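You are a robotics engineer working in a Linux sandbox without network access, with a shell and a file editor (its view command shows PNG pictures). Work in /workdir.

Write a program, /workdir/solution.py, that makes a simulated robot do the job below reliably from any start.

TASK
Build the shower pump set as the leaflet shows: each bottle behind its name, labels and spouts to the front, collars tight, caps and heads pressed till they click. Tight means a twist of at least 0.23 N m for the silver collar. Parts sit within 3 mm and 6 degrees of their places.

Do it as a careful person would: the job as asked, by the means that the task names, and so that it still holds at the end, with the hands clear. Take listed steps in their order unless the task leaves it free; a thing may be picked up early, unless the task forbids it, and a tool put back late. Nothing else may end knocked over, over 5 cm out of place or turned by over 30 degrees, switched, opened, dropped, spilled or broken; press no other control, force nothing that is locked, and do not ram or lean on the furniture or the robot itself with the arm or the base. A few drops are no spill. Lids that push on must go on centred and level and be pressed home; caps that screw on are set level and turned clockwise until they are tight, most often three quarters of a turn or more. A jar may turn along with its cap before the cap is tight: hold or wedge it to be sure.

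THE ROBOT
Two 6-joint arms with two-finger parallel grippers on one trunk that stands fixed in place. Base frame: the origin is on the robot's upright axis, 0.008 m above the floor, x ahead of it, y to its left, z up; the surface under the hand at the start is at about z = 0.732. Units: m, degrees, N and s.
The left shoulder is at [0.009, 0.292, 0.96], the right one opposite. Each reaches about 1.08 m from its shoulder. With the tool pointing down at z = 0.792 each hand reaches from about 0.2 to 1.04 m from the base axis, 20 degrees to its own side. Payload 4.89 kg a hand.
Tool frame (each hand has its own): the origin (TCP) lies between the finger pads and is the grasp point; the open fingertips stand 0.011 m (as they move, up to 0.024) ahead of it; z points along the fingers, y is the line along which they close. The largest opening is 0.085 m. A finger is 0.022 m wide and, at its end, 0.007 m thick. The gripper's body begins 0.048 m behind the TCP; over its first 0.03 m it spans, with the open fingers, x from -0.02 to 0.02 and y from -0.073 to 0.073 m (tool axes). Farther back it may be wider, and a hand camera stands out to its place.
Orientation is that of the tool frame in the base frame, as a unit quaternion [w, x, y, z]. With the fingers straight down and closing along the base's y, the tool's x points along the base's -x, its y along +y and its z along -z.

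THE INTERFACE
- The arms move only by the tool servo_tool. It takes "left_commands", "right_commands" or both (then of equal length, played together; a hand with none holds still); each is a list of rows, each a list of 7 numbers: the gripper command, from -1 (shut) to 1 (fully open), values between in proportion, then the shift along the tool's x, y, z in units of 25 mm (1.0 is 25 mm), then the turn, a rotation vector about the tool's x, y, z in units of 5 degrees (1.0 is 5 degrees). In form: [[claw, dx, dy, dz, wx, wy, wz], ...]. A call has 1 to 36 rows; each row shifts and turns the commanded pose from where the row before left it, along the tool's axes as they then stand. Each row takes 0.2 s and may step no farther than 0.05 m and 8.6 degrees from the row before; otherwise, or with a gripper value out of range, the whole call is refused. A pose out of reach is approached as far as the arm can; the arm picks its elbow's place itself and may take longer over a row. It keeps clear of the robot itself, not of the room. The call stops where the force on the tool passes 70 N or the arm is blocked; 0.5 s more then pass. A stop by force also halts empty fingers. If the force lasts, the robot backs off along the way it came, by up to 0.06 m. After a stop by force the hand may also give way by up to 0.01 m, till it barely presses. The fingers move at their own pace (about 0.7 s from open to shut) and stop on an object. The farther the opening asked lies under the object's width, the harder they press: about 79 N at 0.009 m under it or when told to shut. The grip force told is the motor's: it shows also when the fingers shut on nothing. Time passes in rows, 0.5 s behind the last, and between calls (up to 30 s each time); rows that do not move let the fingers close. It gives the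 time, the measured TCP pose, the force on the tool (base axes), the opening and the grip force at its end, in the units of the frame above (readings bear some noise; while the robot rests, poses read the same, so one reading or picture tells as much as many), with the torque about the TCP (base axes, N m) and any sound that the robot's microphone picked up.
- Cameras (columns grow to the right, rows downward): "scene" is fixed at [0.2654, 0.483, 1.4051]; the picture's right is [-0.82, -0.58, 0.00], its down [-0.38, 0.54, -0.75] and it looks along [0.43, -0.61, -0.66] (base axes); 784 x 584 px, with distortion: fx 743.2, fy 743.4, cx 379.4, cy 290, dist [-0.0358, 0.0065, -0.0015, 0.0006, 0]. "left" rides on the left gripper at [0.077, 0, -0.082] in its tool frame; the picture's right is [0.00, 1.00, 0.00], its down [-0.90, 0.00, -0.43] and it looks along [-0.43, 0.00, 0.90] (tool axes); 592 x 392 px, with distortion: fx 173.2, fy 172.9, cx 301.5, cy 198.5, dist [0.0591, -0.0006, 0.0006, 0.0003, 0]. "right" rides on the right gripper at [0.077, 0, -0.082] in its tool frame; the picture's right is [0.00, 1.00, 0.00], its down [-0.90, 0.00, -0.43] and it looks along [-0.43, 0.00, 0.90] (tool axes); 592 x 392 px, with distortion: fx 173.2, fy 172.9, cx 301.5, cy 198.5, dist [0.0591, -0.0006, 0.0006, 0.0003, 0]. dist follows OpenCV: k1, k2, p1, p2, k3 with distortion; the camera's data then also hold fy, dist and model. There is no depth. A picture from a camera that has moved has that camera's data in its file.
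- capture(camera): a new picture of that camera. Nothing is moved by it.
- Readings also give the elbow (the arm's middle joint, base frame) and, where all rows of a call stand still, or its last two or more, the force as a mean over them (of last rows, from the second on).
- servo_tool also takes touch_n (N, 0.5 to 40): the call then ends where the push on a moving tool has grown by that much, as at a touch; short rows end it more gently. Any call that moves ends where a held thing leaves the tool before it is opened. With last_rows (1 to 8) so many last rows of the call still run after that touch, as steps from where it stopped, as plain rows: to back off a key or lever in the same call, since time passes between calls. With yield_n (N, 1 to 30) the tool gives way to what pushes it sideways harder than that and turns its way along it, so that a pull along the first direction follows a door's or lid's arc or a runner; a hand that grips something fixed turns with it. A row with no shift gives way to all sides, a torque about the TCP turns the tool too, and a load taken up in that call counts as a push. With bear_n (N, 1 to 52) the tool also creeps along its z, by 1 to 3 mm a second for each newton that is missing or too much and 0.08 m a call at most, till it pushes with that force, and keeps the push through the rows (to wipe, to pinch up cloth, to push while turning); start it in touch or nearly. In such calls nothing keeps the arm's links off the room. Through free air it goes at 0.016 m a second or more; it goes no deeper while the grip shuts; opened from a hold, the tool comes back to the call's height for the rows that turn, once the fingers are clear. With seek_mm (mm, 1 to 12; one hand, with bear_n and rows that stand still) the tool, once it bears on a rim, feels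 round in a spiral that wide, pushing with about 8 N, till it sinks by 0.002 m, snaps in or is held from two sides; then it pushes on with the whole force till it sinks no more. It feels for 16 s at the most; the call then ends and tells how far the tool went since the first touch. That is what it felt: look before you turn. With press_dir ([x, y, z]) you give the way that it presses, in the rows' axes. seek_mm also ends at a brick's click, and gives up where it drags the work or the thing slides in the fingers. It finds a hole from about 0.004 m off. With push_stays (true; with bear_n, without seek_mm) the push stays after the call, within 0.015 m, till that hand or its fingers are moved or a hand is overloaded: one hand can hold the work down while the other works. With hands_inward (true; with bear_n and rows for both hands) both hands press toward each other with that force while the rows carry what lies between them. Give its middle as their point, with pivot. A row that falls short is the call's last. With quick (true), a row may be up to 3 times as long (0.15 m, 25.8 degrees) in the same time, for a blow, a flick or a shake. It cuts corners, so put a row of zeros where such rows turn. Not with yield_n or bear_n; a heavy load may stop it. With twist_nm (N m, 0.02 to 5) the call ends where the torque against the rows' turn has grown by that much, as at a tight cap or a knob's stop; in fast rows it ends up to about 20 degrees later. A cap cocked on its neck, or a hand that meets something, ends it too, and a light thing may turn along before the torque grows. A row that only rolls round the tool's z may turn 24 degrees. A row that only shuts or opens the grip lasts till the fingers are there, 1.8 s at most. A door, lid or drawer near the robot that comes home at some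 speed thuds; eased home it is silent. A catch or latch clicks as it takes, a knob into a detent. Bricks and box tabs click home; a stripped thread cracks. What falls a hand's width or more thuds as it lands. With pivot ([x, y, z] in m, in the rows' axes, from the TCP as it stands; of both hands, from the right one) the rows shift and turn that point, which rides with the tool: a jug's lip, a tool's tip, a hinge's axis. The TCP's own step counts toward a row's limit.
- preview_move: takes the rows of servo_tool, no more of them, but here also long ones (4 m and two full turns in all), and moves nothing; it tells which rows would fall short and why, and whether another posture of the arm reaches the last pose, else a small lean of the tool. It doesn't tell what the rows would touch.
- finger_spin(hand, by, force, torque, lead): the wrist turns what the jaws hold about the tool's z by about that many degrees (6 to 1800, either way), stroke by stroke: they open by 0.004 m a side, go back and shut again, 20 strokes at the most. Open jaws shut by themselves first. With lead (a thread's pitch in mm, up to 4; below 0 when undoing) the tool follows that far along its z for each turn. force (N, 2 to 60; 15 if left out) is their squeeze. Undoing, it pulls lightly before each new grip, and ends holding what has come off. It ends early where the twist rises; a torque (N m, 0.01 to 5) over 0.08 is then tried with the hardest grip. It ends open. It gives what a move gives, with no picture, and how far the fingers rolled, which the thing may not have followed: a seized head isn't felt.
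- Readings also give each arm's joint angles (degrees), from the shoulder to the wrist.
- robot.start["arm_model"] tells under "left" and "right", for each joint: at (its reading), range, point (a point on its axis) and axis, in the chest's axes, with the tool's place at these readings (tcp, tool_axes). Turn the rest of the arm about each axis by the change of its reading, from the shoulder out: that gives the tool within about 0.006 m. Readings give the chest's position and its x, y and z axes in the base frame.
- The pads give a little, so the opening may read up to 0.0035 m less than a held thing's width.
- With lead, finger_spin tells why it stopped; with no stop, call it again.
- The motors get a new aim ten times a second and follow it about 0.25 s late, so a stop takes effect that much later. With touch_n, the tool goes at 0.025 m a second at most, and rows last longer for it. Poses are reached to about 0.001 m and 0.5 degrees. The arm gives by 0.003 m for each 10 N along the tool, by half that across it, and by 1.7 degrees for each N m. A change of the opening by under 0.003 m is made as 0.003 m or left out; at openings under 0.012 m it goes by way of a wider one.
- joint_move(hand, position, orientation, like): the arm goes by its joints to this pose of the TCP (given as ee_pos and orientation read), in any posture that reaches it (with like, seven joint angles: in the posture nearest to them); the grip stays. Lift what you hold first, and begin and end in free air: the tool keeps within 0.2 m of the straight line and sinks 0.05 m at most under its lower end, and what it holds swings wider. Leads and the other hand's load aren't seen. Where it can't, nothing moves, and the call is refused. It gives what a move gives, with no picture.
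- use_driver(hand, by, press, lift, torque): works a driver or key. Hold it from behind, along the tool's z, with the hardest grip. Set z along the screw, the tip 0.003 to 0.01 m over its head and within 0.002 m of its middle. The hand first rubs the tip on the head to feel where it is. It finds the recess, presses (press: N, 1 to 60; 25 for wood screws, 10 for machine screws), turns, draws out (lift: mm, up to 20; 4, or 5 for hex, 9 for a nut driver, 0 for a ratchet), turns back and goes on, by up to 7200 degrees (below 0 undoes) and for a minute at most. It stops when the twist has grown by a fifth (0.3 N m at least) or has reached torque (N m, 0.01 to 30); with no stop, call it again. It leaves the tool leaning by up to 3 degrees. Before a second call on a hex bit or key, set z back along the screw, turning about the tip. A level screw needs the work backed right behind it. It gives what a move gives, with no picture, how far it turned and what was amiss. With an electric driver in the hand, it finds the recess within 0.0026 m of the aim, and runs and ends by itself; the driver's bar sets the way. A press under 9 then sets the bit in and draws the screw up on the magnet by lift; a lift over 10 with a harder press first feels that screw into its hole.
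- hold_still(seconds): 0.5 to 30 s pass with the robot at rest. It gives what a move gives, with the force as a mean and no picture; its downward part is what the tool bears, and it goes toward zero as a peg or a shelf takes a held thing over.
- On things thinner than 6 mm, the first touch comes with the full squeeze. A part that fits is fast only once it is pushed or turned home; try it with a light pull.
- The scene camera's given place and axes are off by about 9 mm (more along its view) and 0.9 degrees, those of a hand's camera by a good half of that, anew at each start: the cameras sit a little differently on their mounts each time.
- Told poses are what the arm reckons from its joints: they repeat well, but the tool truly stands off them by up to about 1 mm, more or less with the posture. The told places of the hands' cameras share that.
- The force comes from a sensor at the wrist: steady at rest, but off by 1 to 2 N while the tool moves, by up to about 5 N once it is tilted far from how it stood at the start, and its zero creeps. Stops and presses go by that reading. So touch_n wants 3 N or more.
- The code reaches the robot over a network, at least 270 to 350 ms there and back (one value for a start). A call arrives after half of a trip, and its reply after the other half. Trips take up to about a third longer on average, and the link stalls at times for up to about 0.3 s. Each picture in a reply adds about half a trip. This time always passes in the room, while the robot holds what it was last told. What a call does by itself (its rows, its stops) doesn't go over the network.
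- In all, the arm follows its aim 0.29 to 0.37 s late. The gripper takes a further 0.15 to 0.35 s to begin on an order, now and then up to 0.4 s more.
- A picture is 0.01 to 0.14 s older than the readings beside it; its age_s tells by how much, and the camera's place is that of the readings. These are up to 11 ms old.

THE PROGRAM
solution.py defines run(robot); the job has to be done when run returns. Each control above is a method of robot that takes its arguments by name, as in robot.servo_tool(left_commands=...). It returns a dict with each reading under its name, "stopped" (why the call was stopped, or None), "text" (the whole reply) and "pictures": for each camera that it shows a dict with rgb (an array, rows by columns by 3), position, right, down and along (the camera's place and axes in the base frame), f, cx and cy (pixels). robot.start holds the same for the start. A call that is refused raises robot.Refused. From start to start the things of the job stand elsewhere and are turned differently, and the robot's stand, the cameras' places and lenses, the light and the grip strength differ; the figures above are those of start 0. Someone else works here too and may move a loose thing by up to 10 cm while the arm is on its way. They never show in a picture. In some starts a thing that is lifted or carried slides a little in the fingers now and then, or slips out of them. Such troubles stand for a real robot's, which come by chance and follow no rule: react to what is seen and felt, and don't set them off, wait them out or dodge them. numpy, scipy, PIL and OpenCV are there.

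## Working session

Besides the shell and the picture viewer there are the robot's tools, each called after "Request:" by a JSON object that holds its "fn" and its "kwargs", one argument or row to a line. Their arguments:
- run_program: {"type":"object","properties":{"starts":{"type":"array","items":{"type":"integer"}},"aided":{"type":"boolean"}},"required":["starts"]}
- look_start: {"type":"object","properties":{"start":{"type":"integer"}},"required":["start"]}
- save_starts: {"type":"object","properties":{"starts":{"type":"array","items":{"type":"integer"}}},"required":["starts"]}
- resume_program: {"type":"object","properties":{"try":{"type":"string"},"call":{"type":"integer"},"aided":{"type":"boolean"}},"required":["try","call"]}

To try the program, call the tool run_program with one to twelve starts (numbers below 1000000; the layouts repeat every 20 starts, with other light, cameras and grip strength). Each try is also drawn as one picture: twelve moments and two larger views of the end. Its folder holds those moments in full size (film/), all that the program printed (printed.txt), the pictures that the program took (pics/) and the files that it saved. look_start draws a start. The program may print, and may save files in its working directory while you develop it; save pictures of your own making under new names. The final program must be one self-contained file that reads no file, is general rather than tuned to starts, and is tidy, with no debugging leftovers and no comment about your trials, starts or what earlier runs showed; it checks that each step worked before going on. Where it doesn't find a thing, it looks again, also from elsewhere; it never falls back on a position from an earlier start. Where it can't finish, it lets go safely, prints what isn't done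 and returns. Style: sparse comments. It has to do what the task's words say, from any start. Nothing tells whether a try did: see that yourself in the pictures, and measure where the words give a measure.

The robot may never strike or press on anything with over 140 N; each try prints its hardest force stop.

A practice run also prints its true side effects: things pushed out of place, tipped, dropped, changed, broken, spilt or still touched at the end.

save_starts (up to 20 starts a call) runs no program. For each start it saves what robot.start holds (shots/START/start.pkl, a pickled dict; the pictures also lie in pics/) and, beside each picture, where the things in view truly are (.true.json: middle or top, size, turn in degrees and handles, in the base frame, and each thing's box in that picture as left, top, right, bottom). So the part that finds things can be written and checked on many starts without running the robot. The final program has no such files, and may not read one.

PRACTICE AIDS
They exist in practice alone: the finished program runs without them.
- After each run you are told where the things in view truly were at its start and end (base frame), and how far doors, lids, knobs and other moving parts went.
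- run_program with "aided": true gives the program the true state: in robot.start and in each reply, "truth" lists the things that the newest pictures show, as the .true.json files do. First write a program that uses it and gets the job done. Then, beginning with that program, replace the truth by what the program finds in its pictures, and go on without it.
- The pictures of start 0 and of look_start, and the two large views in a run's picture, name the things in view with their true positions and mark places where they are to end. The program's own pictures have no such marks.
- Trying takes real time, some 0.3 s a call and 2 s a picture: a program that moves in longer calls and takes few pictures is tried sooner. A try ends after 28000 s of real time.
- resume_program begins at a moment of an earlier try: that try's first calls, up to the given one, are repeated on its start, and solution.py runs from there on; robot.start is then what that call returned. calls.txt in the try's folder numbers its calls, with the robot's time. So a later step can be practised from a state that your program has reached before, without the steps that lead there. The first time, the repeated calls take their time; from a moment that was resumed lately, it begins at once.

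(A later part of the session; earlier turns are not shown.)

Request:
{"fn": "run_program", "kwargs": {
  "starts": [21,22,23,25,26,27,29,31,33,34,36,39],
  "aided": true
}}

```text
start 21: the program ran to its end; ended at 112 s after 62 calls; force stops 0; side effects: none; picture: runs/015_start21/film.png
truly, at the start (base frame, m): pump stand middle [0.817, -0.066, 0.812], turned -76.0 degrees; black drip tray middle [0.649, 0.008, 0.754], turned 92.0 degrees; drip grate middle [0.645, -0.263, 0.757], turned -95.0 degrees; shampoo refill bottle middle [0.795, 0.324, 0.806], turned -120.0 degrees; white pump middle [0.912, -0.281, 0.834], turned -83.0 degrees; conditioner refill bottle middle [0.831, 0.137, 0.806], turned -77.0 degrees; white pump middle [0.917, -0.325, 0.834], turned -83.0 degrees; body wash refill bottle middle [0.832, 0.247, 0.806], turned -71.0 degrees; white pump middle [0.922, -0.369, 0.834], turned -83.0 degrees; bamboo top plate middle [0.92, 0.164, 0.75], turned 95.0 degrees; silver collar middle [0.753, 0.116, 0.753], turned -82.0 degrees; black pump head middle [0.82, -0.241, 0.755], turned -84.0 degrees; silver collar middle [0.667, 0.163, 0.753], turned -83.0 degrees; black pump head middle [0.726, -0.283, 0.755], turned -70.0 degrees; silver collar middle [0.621, 0.231, 0.753], turned 19.0 degrees; black pump head middle [0.767, -0.355, 0.755], turned -100.0 degrees
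truly, at the end (base frame, m): pump stand middle [0.817, -0.066, 0.812], turned -76.0 degrees; black drip tray middle [0.649, 0.008, 0.754], turned 92.0 degrees; drip grate middle [0.645, -0.263, 0.757], turned -95.0 degrees; shampoo refill bottle middle [0.796, 0.326, 0.806], turned -120.0 degrees; white pump middle [0.912, -0.281, 0.834], turned -83.0 degrees; conditioner refill bottle middle [0.831, 0.137, 0.806], turned -77.0 degrees; white pump middle [0.917, -0.325, 0.834], turned -83.0 degrees; body wash refill bottle middle [0.832, 0.247, 0.806], turned -71.0 degrees; white pump middle [0.922, -0.369, 0.834], turned -83.0 degrees; bamboo top plate middle [0.92, 0.164, 0.75], turned 95.0 degrees; silver collar middle [0.753, 0.116, 0.753], turned -82.0 degrees; black pump head middle [0.82, -0.241, 0.755], turned -84.0 degrees; silver collar middle [0.667, 0.163, 0.753], turned -83.0 degrees; black pump head middle [0.726, -0.282, 0.755], turned -71.0 degrees; silver collar middle [0.622, 0.231, 0.753], turned 16.0 degrees; black pump head middle [0.767, -0.355, 0.755], turned -100.0 degrees
16 63

start 22: the program ran to its end; ended at 139 s after 76 calls; force stops 0; side effects: none; picture: runs/015_start22/film.png
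truly, at the start (base frame, m): pump stand middle [0.783, 0.115, 0.821], turned 9.0 degrees; black drip tray middle [0.531, -0.15, 0.759], turned -155.0 degrees; drip grate middle [0.663, -0.327, 0.763], turned 5.0 degrees; shampoo refill bottle middle [0.831, 0.37, 0.815], turned -87.0 degrees; white pump middle [0.875, -0.096, 0.844], turned -81.0 degrees; conditioner refill bottle middle [0.809, 0.253, 0.815], turned -102.0 degrees; white pump middle [0.882, -0.143, 0.844], turned -81.0 degrees; body wash refill bottle middle [0.75, 0.354, 0.815], turned 31.0 degrees; white pump middle [0.89, -0.189, 0.844], turned -81.0 degrees; bamboo top plate middle [0.492, 0.15, 0.755], turned -134.0 degrees; silver collar middle [0.718, 0.268, 0.758], turned 142.0 degrees; black pump head middle [0.639, -0.036, 0.76], turned -117.0 degrees; silver collar middle [0.658, 0.295, 0.758], turned -168.0 degrees; black pump head middle [0.725, -0.122, 0.76], turned -59.0 degrees; silver collar middle [0.592, 0.32, 0.758], turned -102.0 degrees; black pump head middle [0.673, -0.24, 0.76], turned -100.0 degrees
truly, at the end (base frame, m): pump stand middle [0.783, 0.115, 0.821], turned 9.0 degrees; black drip tray middle [0.531, -0.15, 0.759], turned -155.0 degrees; drip grate middle [0.663, -0.327, 0.763], turned 5.0 degrees; shampoo refill bottle middle [0.831, 0.371, 0.815], turned -87.0 degrees; white pump middle [0.875, -0.096, 0.844], turned -81.0 degrees; conditioner refill bottle middle [0.809, 0.253, 0.815], turned -102.0 degrees; white pump middle [0.882, -0.143, 0.844], turned -81.0 degrees; body wash refill bottle middle [0.75, 0.354, 0.815], turned 31.0 degrees; white pump middle [0.89, -0.189, 0.844], turned -81.0 degrees; bamboo top plate middle [0.492, 0.15,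 0.755], turned -134.0 degrees; silver collar middle [0.718, 0.268, 0.758], turned 142.0 degrees; black pump head middle [0.639, -0.037, 0.76], turned -117.0 degrees; silver collar middle [0.658, 0.295, 0.758], turned -168.0 degrees; black pump head middle [0.725, -0.122, 0.76], turned -59.0 degrees; silver collar middle [0.592, 0.32, 0.758], turned -102.0 degrees; black pump head middle [0.673, -0.24, 0.76], turned -100.0 degrees
17 81

start 23: the program ran to its end; ended at 150 s after 76 calls; force stops 0; side effects: none; picture: runs/015_start23/film.png
truly, at the start (base frame, m): pump stand middle [0.847, 0.115, 0.817], turned 96.0 degrees; black drip tray middle [0.535, 0.153, 0.755], turned 28.0 degrees; drip grate middle [0.592, -0.009, 0.758], turned -111.0 degrees; shampoo refill bottle middle [0.835, 0.487, 0.811], turned -96.0 degrees; white pump middle [0.882, -0.094, 0.84], turned -95.0 degrees; conditioner refill bottle middle [0.816, 0.297, 0.811], turned -139.0 degrees; white pump middle [0.878, -0.141, 0.84], turned -95.0 degrees; body wash refill bottle middle [0.808, 0.388, 0.811], turned 134.0 degrees; white pump middle [0.874, -0.188, 0.84], turned -95.0 degrees; bamboo top plate middle [0.577, 0.403, 0.751], turned 99.0 degrees; silver collar middle [0.707, 0.248, 0.754], turned -76.0 degrees; black pump head middle [0.73, 0.036, 0.756], turned -65.0 degrees; silver collar middle [0.663, 0.317, 0.754], turned -88.0 degrees; black pump head middle [0.746, -0.047, 0.756], turned -121.0 degrees; silver collar middle [0.694, 0.458, 0.754], turned -63.0 degrees; black pump head middle [0.677, -0.176, 0.756], turned -81.0 degrees
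truly, at the end (base frame, m): pump stand middle [0.847, 0.115, 0.817], turned 96.0 degrees; black drip tray middle [0.535, 0.153, 0.755], turned 28.0 degrees; drip grate middle [0.592, -0.009, 0.758], turned -111.0 degrees; shampoo refill bottle middle [0.832, 0.489, 0.811], turned -97.0 degrees; white pump middle [0.882, -0.094, 0.84], turned -95.0 degrees; conditioner refill bottle middle [0.816, 0.297, 0.811], turned -139.0 degrees; white pump middle [0.878, -0.141, 0.84], turned -95.0 degrees; body wash refill bottle middle [0.808, 0.388, 0.811], turned 134.0 degrees; white pump middle [0.874, -0.188, 0.84], turned -95.0 degrees; bamboo top plate middle [0.577, 0.403, 0.751], turned 99.0 degrees; silver collar middle [0.707, 0.248, 0.754], turned -76.0 degrees; black pump head middle [0.73, 0.036, 0.756], turned -65.0 degrees; silver collar middle [0.663, 0.317, 0.754], turned -88.0 degrees; black pump head middle [0.746, -0.047, 0.756], turned -121.0 degrees; silver collar middle [0.694, 0.458, 0.754], turned -63.0 degrees; black pump head middle [0.679, -0.176, 0.756], turned -81.0 degrees
17 84

start 25: the program ran to its end; ended at 146 s after 76 calls; force stops 0; side effects: none; picture: runs/015_start25/film.png
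truly, at the start (base frame, m): pump stand middle [0.743, -0.001, 0.8], turned -85.0 degrees; black drip tray middle [0.537, 0.039, 0.743], turned 35.0 degrees; drip grate middle [0.863, -0.009, 0.746], turned 105.0 degrees; shampoo refill bottle middle [0.825, 0.261, 0.795], turned -82.0 degrees; white pump middle [0.858, -0.218, 0.822], turned -101.0 degrees; conditioner refill bottle middle [0.841, 0.171, 0.795], turned -60.0 degrees; white pump middle [0.849, -0.261, 0.822], turned -101.0 degrees; body wash refill bottle middle [0.74, 0.294, 0.795], turned -100.0 degrees; white pump middle [0.841, -0.304, 0.822], turned -101.0 degrees; bamboo top plate middle [0.511, 0.261, 0.739], turned 74.0 degrees; silver collar middle [0.753, 0.208, 0.742], turned 136.0 degrees; black pump head middle [0.642, -0.187, 0.744], turned -85.0 degrees; silver collar middle [0.671, 0.189, 0.742], turned -114.0 degrees; black pump head middle [0.725, -0.207, 0.744], turned -31.0 degrees; silver collar middle [0.656, 0.317, 0.742], turned -75.0 degrees; black pump head middle [0.743, -0.309, 0.744], turned -65.0 degrees
truly, at the end (base frame, m): pump stand middle [0.743, -0.001, 0.8], turned -85.0 degrees; black drip tray middle [0.537, 0.039, 0.743], turned 35.0 degrees; drip grate middle [0.863, -0.009, 0.746], turned 105.0 degrees; shampoo refill bottle middle [0.824, 0.261, 0.795], turned -81.0 degrees; white pump middle [0.858, -0.218, 0.822], turned -101.0 degrees; conditioner refill bottle middle [0.841, 0.171, 0.795], turned -60.0 degrees; white pump middle [0.849, -0.261, 0.822], turned -101.0 degrees; body wash refill bottle middle [0.74, 0.294, 0.795], turned -100.0 degrees; white pump middle [0.841, -0.304, 0.822], turned -101.0 degrees; bamboo top plate middle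 [0.512, 0.26, 0.739], turned 74.0 degrees; silver collar middle [0.753, 0.208, 0.742], turned 136.0 degrees; black pump head middle [0.641, -0.187, 0.744], turned -84.0 degrees; silver collar middle [0.671, 0.189, 0.742], turned -114.0 degrees; black pump head middle [0.725, -0.207, 0.744], turned -31.0 degrees; silver collar middle [0.657, 0.318, 0.742], turned -75.0 degrees; black pump head middle [0.743, -0.309, 0.744], turned -65.0 degrees
17 81

start 26: the program ran to its end; ended at 111 s after 62 calls; force stops 0; side effects: none; picture: runs/015_start26/film.png
truly, at the start (base frame, m): pump stand middle [0.796, -0.121, 0.82], turned 179.0 degrees; black drip tray middle [0.591, -0.103, 0.759], turned 101.0 degrees; drip grate middle [0.59, -0.319, 0.762], turned -63.0 degrees; shampoo refill bottle middle [0.886, 0.315, 0.814], turned -56.0 degrees; white pump middle [0.802, -0.298, 0.843], turned -98.0 degrees; conditioner refill bottle middle [0.906, 0.076, 0.814], turned -111.0 degrees; white pump middle [0.796, -0.345, 0.843], turned -98.0 degrees; body wash refill bottle middle [0.914, 0.19, 0.814], turned -79.0 degrees; white pump middle [0.789, -0.391, 0.843], turned -98.0 degrees; bamboo top plate middle [0.616, 0.222, 0.755], turned -106.0 degrees; silver collar middle [0.817, 0.001, 0.758], turned 155.0 degrees; black pump head middle [0.733, -0.226, 0.76], turned -97.0 degrees; silver collar middle [0.722, 0.186, 0.758], turned -107.0 degrees; black pump head middle [0.708, -0.289, 0.76], turned -94.0 degrees; silver collar middle [0.784, 0.157, 0.758], turned 154.0 degrees; black pump head middle [0.704, -0.345, 0.76], turned -94.0 degrees
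truly, at the end (base frame, m): pump stand middle [0.796, -0.121, 0.82], turned 179.0 degrees; black drip tray middle [0.591, -0.103, 0.759], turned 101.0 degrees; drip grate middle [0.59, -0.319, 0.762], turned -63.0 degrees; shampoo refill bottle middle [0.886, 0.315, 0.814], turned -56.0 degrees; white pump middle [0.802, -0.298, 0.843], turned -98.0 degrees; conditioner refill bottle middle [0.906, 0.076, 0.814], turned -111.0 degrees; white pump middle [0.796, -0.345, 0.843], turned -98.0 degrees; body wash refill bottle middle [0.914, 0.19, 0.814], turned -79.0 degrees; white pump middle [0.79, -0.391, 0.843], turned -98.0 degrees; bamboo top plate middle [0.617, 0.223, 0.755], turned -106.0 degrees; silver collar middle [0.817, 0.001, 0.758], turned 155.0 degrees; black pump head middle [0.733, -0.226, 0.76], turned -97.0 degrees; silver collar middle [0.721, 0.186, 0.758], turned -107.0 degrees; black pump head middle [0.708, -0.289, 0.76], turned -94.0 degrees; silver collar middle [0.784, 0.157, 0.758], turned 154.0 degrees; black pump head middle [0.704, -0.345, 0.76], turned -94.0 degrees
16 61

start 27: the program ran to its end; ended at 118 s after 62 calls; force stops 0; side effects: none; picture: runs/015_start27/film.png
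truly, at the start (base frame, m): pump stand middle [0.85, -0.064, 0.804], turned -165.0 degrees; black drip tray middle [0.664, -0.062, 0.747], turned -95.0 degrees; drip grate middle [0.551, -0.083, 0.75], turned -59.0 degrees; shampoo refill bottle middle [0.933, 0.248, 0.798], turned -123.0 degrees; white pump middle [0.84, -0.329, 0.825], turned -96.0 degrees; conditioner refill bottle middle [0.812, 0.084, 0.798], turned 138.0 degrees; white pump middle [0.835, -0.372, 0.825], turned -96.0 degrees; body wash refill bottle middle [0.894, 0.127, 0.798], turned 18.0 degrees; white pump middle [0.831, -0.415, 0.825], turned -96.0 degrees; bamboo top plate middle [0.545, 0.16, 0.744], turned 127.0 degrees; silver collar middle [0.722, 0.087, 0.746], turned -90.0 degrees; black pump head middle [0.686, -0.253, 0.748], turned -95.0 degrees; silver collar middle [0.713, 0.155, 0.746], turned -122.0 degrees; black pump head middle [0.687, -0.207, 0.748], turned -76.0 degrees; silver collar middle [0.755, 0.256, 0.746], turned -59.0 degrees; black pump head middle [0.664, -0.31, 0.748], turned -64.0 degrees
truly, at the end (base frame, m): pump stand middle [0.85, -0.064, 0.804], turned -165.0 degrees; black drip tray middle [0.664, -0.062, 0.747], turned -95.0 degrees; drip grate middle [0.551, -0.083, 0.75], turned -59.0 degrees; shampoo refill bottle middle [0.933, 0.248, 0.798], turned -123.0 degrees; conditioner refill bottle middle [0.812, 0.084, 0.798], turned 138.0 degrees; body wash refill bottle middle [0.894, 0.127, 0.798], turned 18.0 degrees; bamboo top plate middle [0.545, 0.16, 0.744], turned 127.0 degrees; silver collar middle [0.722, 0.087, 0.746], turned -90.0 degrees; black pump head middle [0.686, -0.253, 0.748], turned -95.0 degrees; silver collar middle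 [0.713, 0.154, 0.746], turned -123.0 degrees; black pump head middle [0.687, -0.207, 0.748], turned -76.0 degrees; silver collar middle [0.755, 0.256, 0.746], turned -59.0 degrees; black pump head middle [0.664, -0.31, 0.748], turned -63.0 degrees; post cap middle [0.851, 0.194, 0.749], turned -97.0 degrees
17 63

start 29: the program ran to its end; ended at 141 s after 76 calls; force stops 0; side effects: none; picture: runs/015_start29/film.png
truly, at the start (base frame, m): pump stand middle [0.697, -0.039, 0.807], turned -137.0 degrees; black drip tray middle [0.497, -0.081, 0.752], turned -79.0 degrees; drip grate middle [0.419, -0.268, 0.755], turned -35.0 degrees; shampoo refill bottle middle [0.679, 0.336, 0.802], turned -178.0 degrees; white pump middle [0.769, -0.249, 0.828], turned -66.0 degrees; conditioner refill bottle middle [0.777, 0.152, 0.802], turned -69.0 degrees; white pump middle [0.786, -0.288, 0.828], turned -66.0 degrees; body wash refill bottle middle [0.695, 0.248, 0.802], turned -90.0 degrees; white pump middle [0.803, -0.326, 0.828], turned -66.0 degrees; bamboo top plate middle [0.433, 0.191, 0.748], turned -151.0 degrees; silver collar middle [0.522, 0.066, 0.751], turned -75.0 degrees; black pump head middle [0.582, -0.226, 0.753], turned -117.0 degrees; silver collar middle [0.677, 0.123, 0.751], turned -71.0 degrees; black pump head middle [0.669, -0.286, 0.753], turned -91.0 degrees; silver collar middle [0.631, 0.215, 0.751], turned -110.0 degrees; black pump head middle [0.676, -0.349, 0.753], turned -135.0 degrees
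truly, at the end (base frame, m): pump stand middle [0.697, -0.039, 0.807], turned -137.0 degrees; black drip tray middle [0.497, -0.081, 0.752], turned -79.0 degrees; drip grate middle [0.419, -0.268, 0.755], turned -35.0 degrees; shampoo refill bottle middle [0.68, 0.337, 0.802], turned -178.0 degrees; white pump middle [0.769, -0.249, 0.828], turned -66.0 degrees; conditioner refill bottle middle [0.777, 0.152, 0.802], turned -69.0 degrees; white pump middle [0.786, -0.288, 0.828], turned -66.0 degrees; body wash refill bottle middle [0.695, 0.248, 0.802], turned -90.0 degrees; white pump middle [0.803, -0.326, 0.828], turned -66.0 degrees; bamboo top plate middle [0.432, 0.191, 0.748], turned -151.0 degrees; silver collar middle [0.521, 0.066, 0.751], turned -75.0 degrees; black pump head middle [0.581, -0.226, 0.753], turned -116.0 degrees; silver collar middle [0.677, 0.123, 0.751], turned -71.0 degrees; black pump head middle [0.669, -0.286, 0.753], turned -91.0 degrees; silver collar middle [0.631, 0.215, 0.751], turned -110.0 degrees; black pump head middle [0.676, -0.349, 0.753], turned -135.0 degrees
15 81

start 31: the program ran to its end; ended at 138 s after 76 calls; force stops 0; side effects: none; picture: runs/015_start31/film.png
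truly, at the start (base frame, m): pump stand middle [0.666, 0.028, 0.813], turned -87.0 degrees; black drip tray middle [0.793, 0.013, 0.754], turned -97.0 degrees; drip grate middle [0.47, -0.286, 0.758], turned 51.0 degrees; shampoo refill bottle middle [0.794, 0.416, 0.808], turned -58.0 degrees; white pump middle [0.729, -0.177, 0.836], turned -72.0 degrees; conditioner refill bottle middle [0.762, 0.248, 0.808], turned -61.0 degrees; white pump middle [0.743, -0.22, 0.836], turned -72.0 degrees; body wash refill bottle middle [0.683, 0.345, 0.808], turned -34.0 degrees; white pump middle [0.756, -0.263, 0.836], turned -72.0 degrees; bamboo top plate middle [0.405, 0.303, 0.751], turned 50.0 degrees; silver collar middle [0.665, 0.245, 0.754], turned -94.0 degrees; black pump head middle [0.492, -0.072, 0.756], turned -103.0 degrees; silver collar middle [0.549, 0.243, 0.754], turned -65.0 degrees; black pump head middle [0.623, -0.186, 0.756], turned -68.0 degrees; silver collar middle [0.58, 0.322, 0.754], turned -99.0 degrees; black pump head middle [0.528, -0.128, 0.756], turned -67.0 degrees
truly, at the end (base frame, m): pump stand middle [0.666, 0.028, 0.813], turned -87.0 degrees; black drip tray middle [0.793, 0.013, 0.754], turned -97.0 degrees; drip grate middle [0.47, -0.286, 0.758], turned 51.0 degrees; shampoo refill bottle middle [0.794, 0.416, 0.808], turned -58.0 degrees; white pump middle [0.729, -0.177, 0.836], turned -72.0 degrees; conditioner refill bottle middle [0.762, 0.248, 0.808], turned -61.0 degrees; white pump middle [0.743, -0.22, 0.836], turned -72.0 degrees; body wash refill bottle middle [0.683, 0.345, 0.808], turned -34.0 degrees; white pump middle [0.756, -0.263, 0.836], turned -72.0 degrees; bamboo top plate middle [0.405, 0.302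, 0.751], turned 50.0 degrees; silver collar middle [0.665, 0.245, 0.754], turned -94.0 degrees; black pump head middle [0.492, -0.072, 0.756], turned -102.0 degrees; silver collar middle [0.548, 0.243, 0.754], turned -65.0 degrees; black pump head middle [0.623, -0.186, 0.756], turned -68.0 degrees; silver collar middle [0.58, 0.322, 0.754], turned -99.0 degrees; black pump head middle [0.528, -0.128, 0.756], turned -67.0 degrees
15 78

start 33: the program ran to its end; ended at 142 s after 76 calls; force stops 0; side effects: none; picture: runs/015_start33/film.png
truly, at the start (base frame, m): pump stand middle [0.746, -0.137, 0.8], turned -84.0 degrees; black drip tray middle [0.909, -0.163, 0.745], turned 90.0 degrees; drip grate middle [0.568, -0.389, 0.748], turned -169.0 degrees; shampoo refill bottle middle [0.864, 0.2, 0.795], turned -109.0 degrees; white pump middle [0.886, -0.34, 0.822], turned -103.0 degrees; conditioner refill bottle middle [0.773, 0.058, 0.795], turned -86.0 degrees; white pump middle [0.877, -0.381, 0.822], turned -103.0 degrees; body wash refill bottle middle [0.885, 0.004, 0.795], turned -78.0 degrees; white pump middle [0.867, -0.422, 0.822], turned -103.0 degrees; bamboo top plate middle [0.521, -0.04, 0.742], turned 72.0 degrees; silver collar middle [0.709, 0.046, 0.744], turned 30.0 degrees; black pump head middle [0.687, -0.301, 0.746], turned -125.0 degrees; silver collar middle [0.622, 0.051, 0.744], turned -81.0 degrees; black pump head middle [0.717, -0.368, 0.746], turned 94.0 degrees; silver collar middle [0.589, 0.115, 0.744], turned -62.0 degrees; black pump head middle [0.765, -0.314, 0.746], turned -82.0 degrees
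truly, at the end (base frame, m): pump stand middle [0.746, -0.137, 0.8], turned -84.0 degrees; black drip tray middle [0.909, -0.163, 0.745], turned 90.0 degrees; drip grate middle [0.568, -0.389, 0.748], turned -169.0 degrees; shampoo refill bottle middle [0.862, 0.201, 0.795], turned -108.0 degrees; white pump middle [0.886, -0.34, 0.822], turned -103.0 degrees; conditioner refill bottle middle [0.773, 0.058, 0.795], turned -86.0 degrees; white pump middle [0.877, -0.381, 0.822], turned -103.0 degrees; body wash refill bottle middle [0.885, 0.004, 0.795], turned -78.0 degrees; white pump middle [0.867, -0.422, 0.822], turned -103.0 degrees; bamboo top plate middle [0.521, -0.04, 0.742], turned 72.0 degrees; silver collar middle [0.709, 0.046, 0.744], turned 30.0 degrees; black pump head middle [0.687, -0.301, 0.746], turned -125.0 degrees; silver collar middle [0.622, 0.051, 0.744], turned -81.0 degrees; black pump head middle [0.717, -0.368, 0.746], turned 94.0 degrees; silver collar middle [0.589, 0.115, 0.744], turned -62.0 degrees; black pump head middle [0.765, -0.314, 0.746], turned -82.0 degrees
16 83

start 34: the program ran to its end; ended at 120 s after 62 calls; force stops 0; side effects: none; picture: runs/015_start34/film.png
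truly, at the start (base frame, m): pump stand middle [0.872, -0.098, 0.81], turned 63.0 degrees; black drip tray middle [0.603, -0.185, 0.755], turned 86.0 degrees; drip grate middle [0.6, -0.387, 0.758], turned 77.0 degrees; shampoo refill bottle middle [0.968, 0.242, 0.805], turned 109.0 degrees; white pump middle [0.844, -0.326, 0.831], turned -78.0 degrees; conditioner refill bottle middle [0.844, 0.088, 0.805], turned -85.0 degrees; white pump middle [0.852, -0.367, 0.831], turned -78.0 degrees; body wash refill bottle middle [0.842, 0.201, 0.805], turned -137.0 degrees; white pump middle [0.861, -0.409, 0.831], turned -78.0 degrees; bamboo top plate middle [0.658, 0.035, 0.752], turned -77.0 degrees; silver collar middle [0.781, 0.084, 0.755], turned -83.0 degrees; black pump head middle [0.686, -0.123, 0.756], turned -118.0 degrees; silver collar middle [0.714, 0.186, 0.755], turned -102.0 degrees; black pump head middle [0.682, -0.243, 0.756], turned -69.0 degrees; silver collar middle [0.773, 0.232, 0.755], turned -119.0 degrees; black pump head middle [0.712, -0.331, 0.756], turned -61.0 degrees
truly, at the end (base frame, m): pump stand middle [0.872, -0.098, 0.81], turned 63.0 degrees; black drip tray middle [0.603, -0.185, 0.755], turned 86.0 degrees; drip grate middle [0.6, -0.387, 0.758], turned 77.0 degrees; shampoo refill bottle middle [0.968, 0.242, 0.805], turned 109.0 degrees; white pump middle [0.844, -0.326, 0.831], turned -78.0 degrees; conditioner refill bottle middle [0.844, 0.088, 0.805], turned -85.0 degrees; white pump middle [0.852, -0.367, 0.831], turned -78.0 degrees; body wash refill bottle middle [0.842, 0.201, 0.805], turned -137.0 degrees; white pump middle [0.861, -0.409, 0.831], turned -78.0 degrees; bamboo top plate middle [0.658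, 0.036, 0.752], turned -77.0 degrees; silver collar middle [0.781, 0.084, 0.755], turned -83.0 degrees; black pump head middle [0.686, -0.123, 0.756], turned -118.0 degrees; silver collar middle [0.714, 0.186, 0.755], turned -103.0 degrees; black pump head middle [0.683, -0.243, 0.756], turned -70.0 degrees; silver collar middle [0.773, 0.232, 0.755], turned -119.0 degrees; black pump head middle [0.712, -0.331, 0.756], turned -61.0 degrees
17 66

start 36: the program ran to its end; ended at 133 s after 67 calls; force stops 0; side effects: none; picture: runs/015_start36/film.png
truly, at the start (base frame, m): pump stand middle [0.771, -0.193, 0.811], turned -78.0 degrees; black drip tray middle [0.517, -0.101, 0.75], turned 35.0 degrees; drip grate middle [0.429, -0.434, 0.754], turned 108.0 degrees; shampoo refill bottle middle [0.806, 0.156, 0.805], turned -87.0 degrees; white pump middle [0.813, -0.402, 0.834], turned -100.0 degrees; conditioner refill bottle middle [0.848, -0.009, 0.805], turned -71.0 degrees; white pump middle [0.805, -0.447, 0.834], turned -100.0 degrees; body wash refill bottle middle [0.82, 0.067, 0.805], turned 174.0 degrees; white pump middle [0.797, -0.493, 0.834], turned -100.0 degrees; bamboo top plate middle [0.553, 0.118, 0.747], turned -66.0 degrees; silver collar middle [0.761, 0.002, 0.75], turned -85.0 degrees; black pump head middle [0.595, -0.219, 0.752], turned -86.0 degrees; silver collar middle [0.677, 0.004, 0.75], turned -60.0 degrees; black pump head middle [0.519, -0.308, 0.752], turned -86.0 degrees; silver collar middle [0.701, 0.099, 0.75], turned -79.0 degrees; black pump head middle [0.664, -0.387, 0.752], turned 145.0 degrees
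truly, at the end (base frame, m): pump stand middle [0.771, -0.193, 0.811], turned -78.0 degrees; black drip tray middle [0.517, -0.101, 0.75], turned 35.0 degrees; drip grate middle [0.429, -0.434, 0.754], turned 108.0 degrees; shampoo refill bottle middle [0.807, 0.156, 0.805], turned -87.0 degrees; white pump middle [0.813, -0.402, 0.834], turned -100.0 degrees; conditioner refill bottle middle [0.848, -0.009, 0.805], turned -71.0 degrees; white pump middle [0.805, -0.447, 0.834], turned -100.0 degrees; body wash refill bottle middle [0.82, 0.067, 0.805], turned 174.0 degrees; white pump middle [0.797, -0.493, 0.834], turned -100.0 degrees; bamboo top plate middle [0.553, 0.118, 0.747], turned -66.0 degrees; silver collar middle [0.761, 0.002, 0.75], turned -85.0 degrees; black pump head middle [0.595, -0.219, 0.752], turned -86.0 degrees; silver collar middle [0.738, 0.037, 0.75], turned -61.0 degrees; black pump head middle [0.518, -0.309, 0.752], turned -86.0 degrees; silver collar middle [0.701, 0.099, 0.75], turned -79.0 degrees; black pump head middle [0.664, -0.387, 0.752], turned 145.0 degrees
MOVED silver collar
17 69

start 39: the program ran to its end; ended at 114 s after 62 calls; force stops 0; side effects: none; picture: runs/015_start39/film.png
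truly, at the start (base frame, m): pump stand middle [0.696, 0.022, 0.796], turned -179.0 degrees; black drip tray middle [0.562, 0.155, 0.741], turned 178.0 degrees; drip grate middle [0.55, -0.152, 0.745], turned 177.0 degrees; shampoo refill bottle middle [0.89, 0.282, 0.791], turned -9.0 degrees; white pump middle [0.791, -0.198, 0.817], turned -107.0 degrees; conditioner refill bottle middle [0.802, 0.149, 0.791], turned -109.0 degrees; white pump middle [0.779, -0.238, 0.817], turned -107.0 degrees; body wash refill bottle middle [0.885, 0.192, 0.791], turned -15.0 degrees; white pump middle [0.766, -0.278, 0.817], turned -107.0 degrees; bamboo top plate middle [0.506, 0.324, 0.738], turned 57.0 degrees; silver collar middle [0.699, 0.144, 0.741], turned -103.0 degrees; black pump head middle [0.594, -0.208, 0.743], turned -104.0 degrees; silver collar middle [0.619, 0.219, 0.741], turned -89.0 degrees; black pump head middle [0.61, -0.252, 0.743], turned -92.0 degrees; silver collar middle [0.711, 0.199, 0.741], turned -105.0 degrees; black pump head middle [0.618, -0.36, 0.743], turned -93.0 degrees
truly, at the end (base frame, m): pump stand middle [0.696, 0.022, 0.796], turned -179.0 degrees; black drip tray middle [0.562, 0.155, 0.741], turned 178.0 degrees; drip grate middle [0.55, -0.152, 0.745], turned 177.0 degrees; shampoo refill bottle middle [0.89, 0.282, 0.791], turned -9.0 degrees; white pump middle [0.791, -0.198, 0.817], turned -107.0 degrees; conditioner refill bottle middle [0.802, 0.149, 0.791], turned -109.0 degrees; white pump middle [0.779, -0.238, 0.817], turned -107.0 degrees; body wash refill bottle middle [0.885, 0.192, 0.791], turned -15.0 degrees; white pump middle [0.766, -0.278, 0.817], turned -107.0 degrees; bamboo top plate middle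 [0.506, 0.323, 0.738], turned 56.0 degrees; silver collar middle [0.699, 0.144, 0.741], turned -103.0 degrees; black pump head middle [0.594, -0.208, 0.743], turned -105.0 degrees; silver collar middle [0.62, 0.219, 0.741], turned -89.0 degrees; black pump head middle [0.61, -0.252, 0.743], turned -92.0 degrees; silver collar middle [0.711, 0.199, 0.741], turned -105.0 degrees; black pump head middle [0.618, -0.36, 0.743], turned -93.0 degrees
16 61
```

```bash
cd /workdir; ls runs
```

```text
002_start0
003_start0
004_start0
005_start0
006_start0
007_start0
008_start0
009_start0
010_start0
011_start0
012_start0
013_start0
014_start0
015_start21
015_start22
015_start23
015_start25
015_start26
015_start27
015_start29
015_start31
015_start33
015_start34
015_start36
015_start39
```

```bash
cd /workdir; ls; ls dev runs; nproc; free -g
```

```text
dev
pics
runs
shots
solution.py
start0
tr.py
dev:
ba.py
cal0.pkl
geo0.pkl
grip0.pkl
head0.pkl
lib0.py
mont.py
ortho.py
phys1.py
phys2.py
phys_head.py

runs:
002_start0
003_start0
004_start0
005_start0
006_start0
007_start0
008_start0
009_start0
010_start0
011_start0
012_start0
013_start0
014_start0
015_start21
015_start22
015_start23
015_start25
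015_start26
015_start27
015_start29
015_start31
015_start33
015_start34
015_start36
015_start39
2
               total        used        free      shared  buff/cache   available
Mem:               3           0           3           0           0           3
Swap:              0           0           0
```

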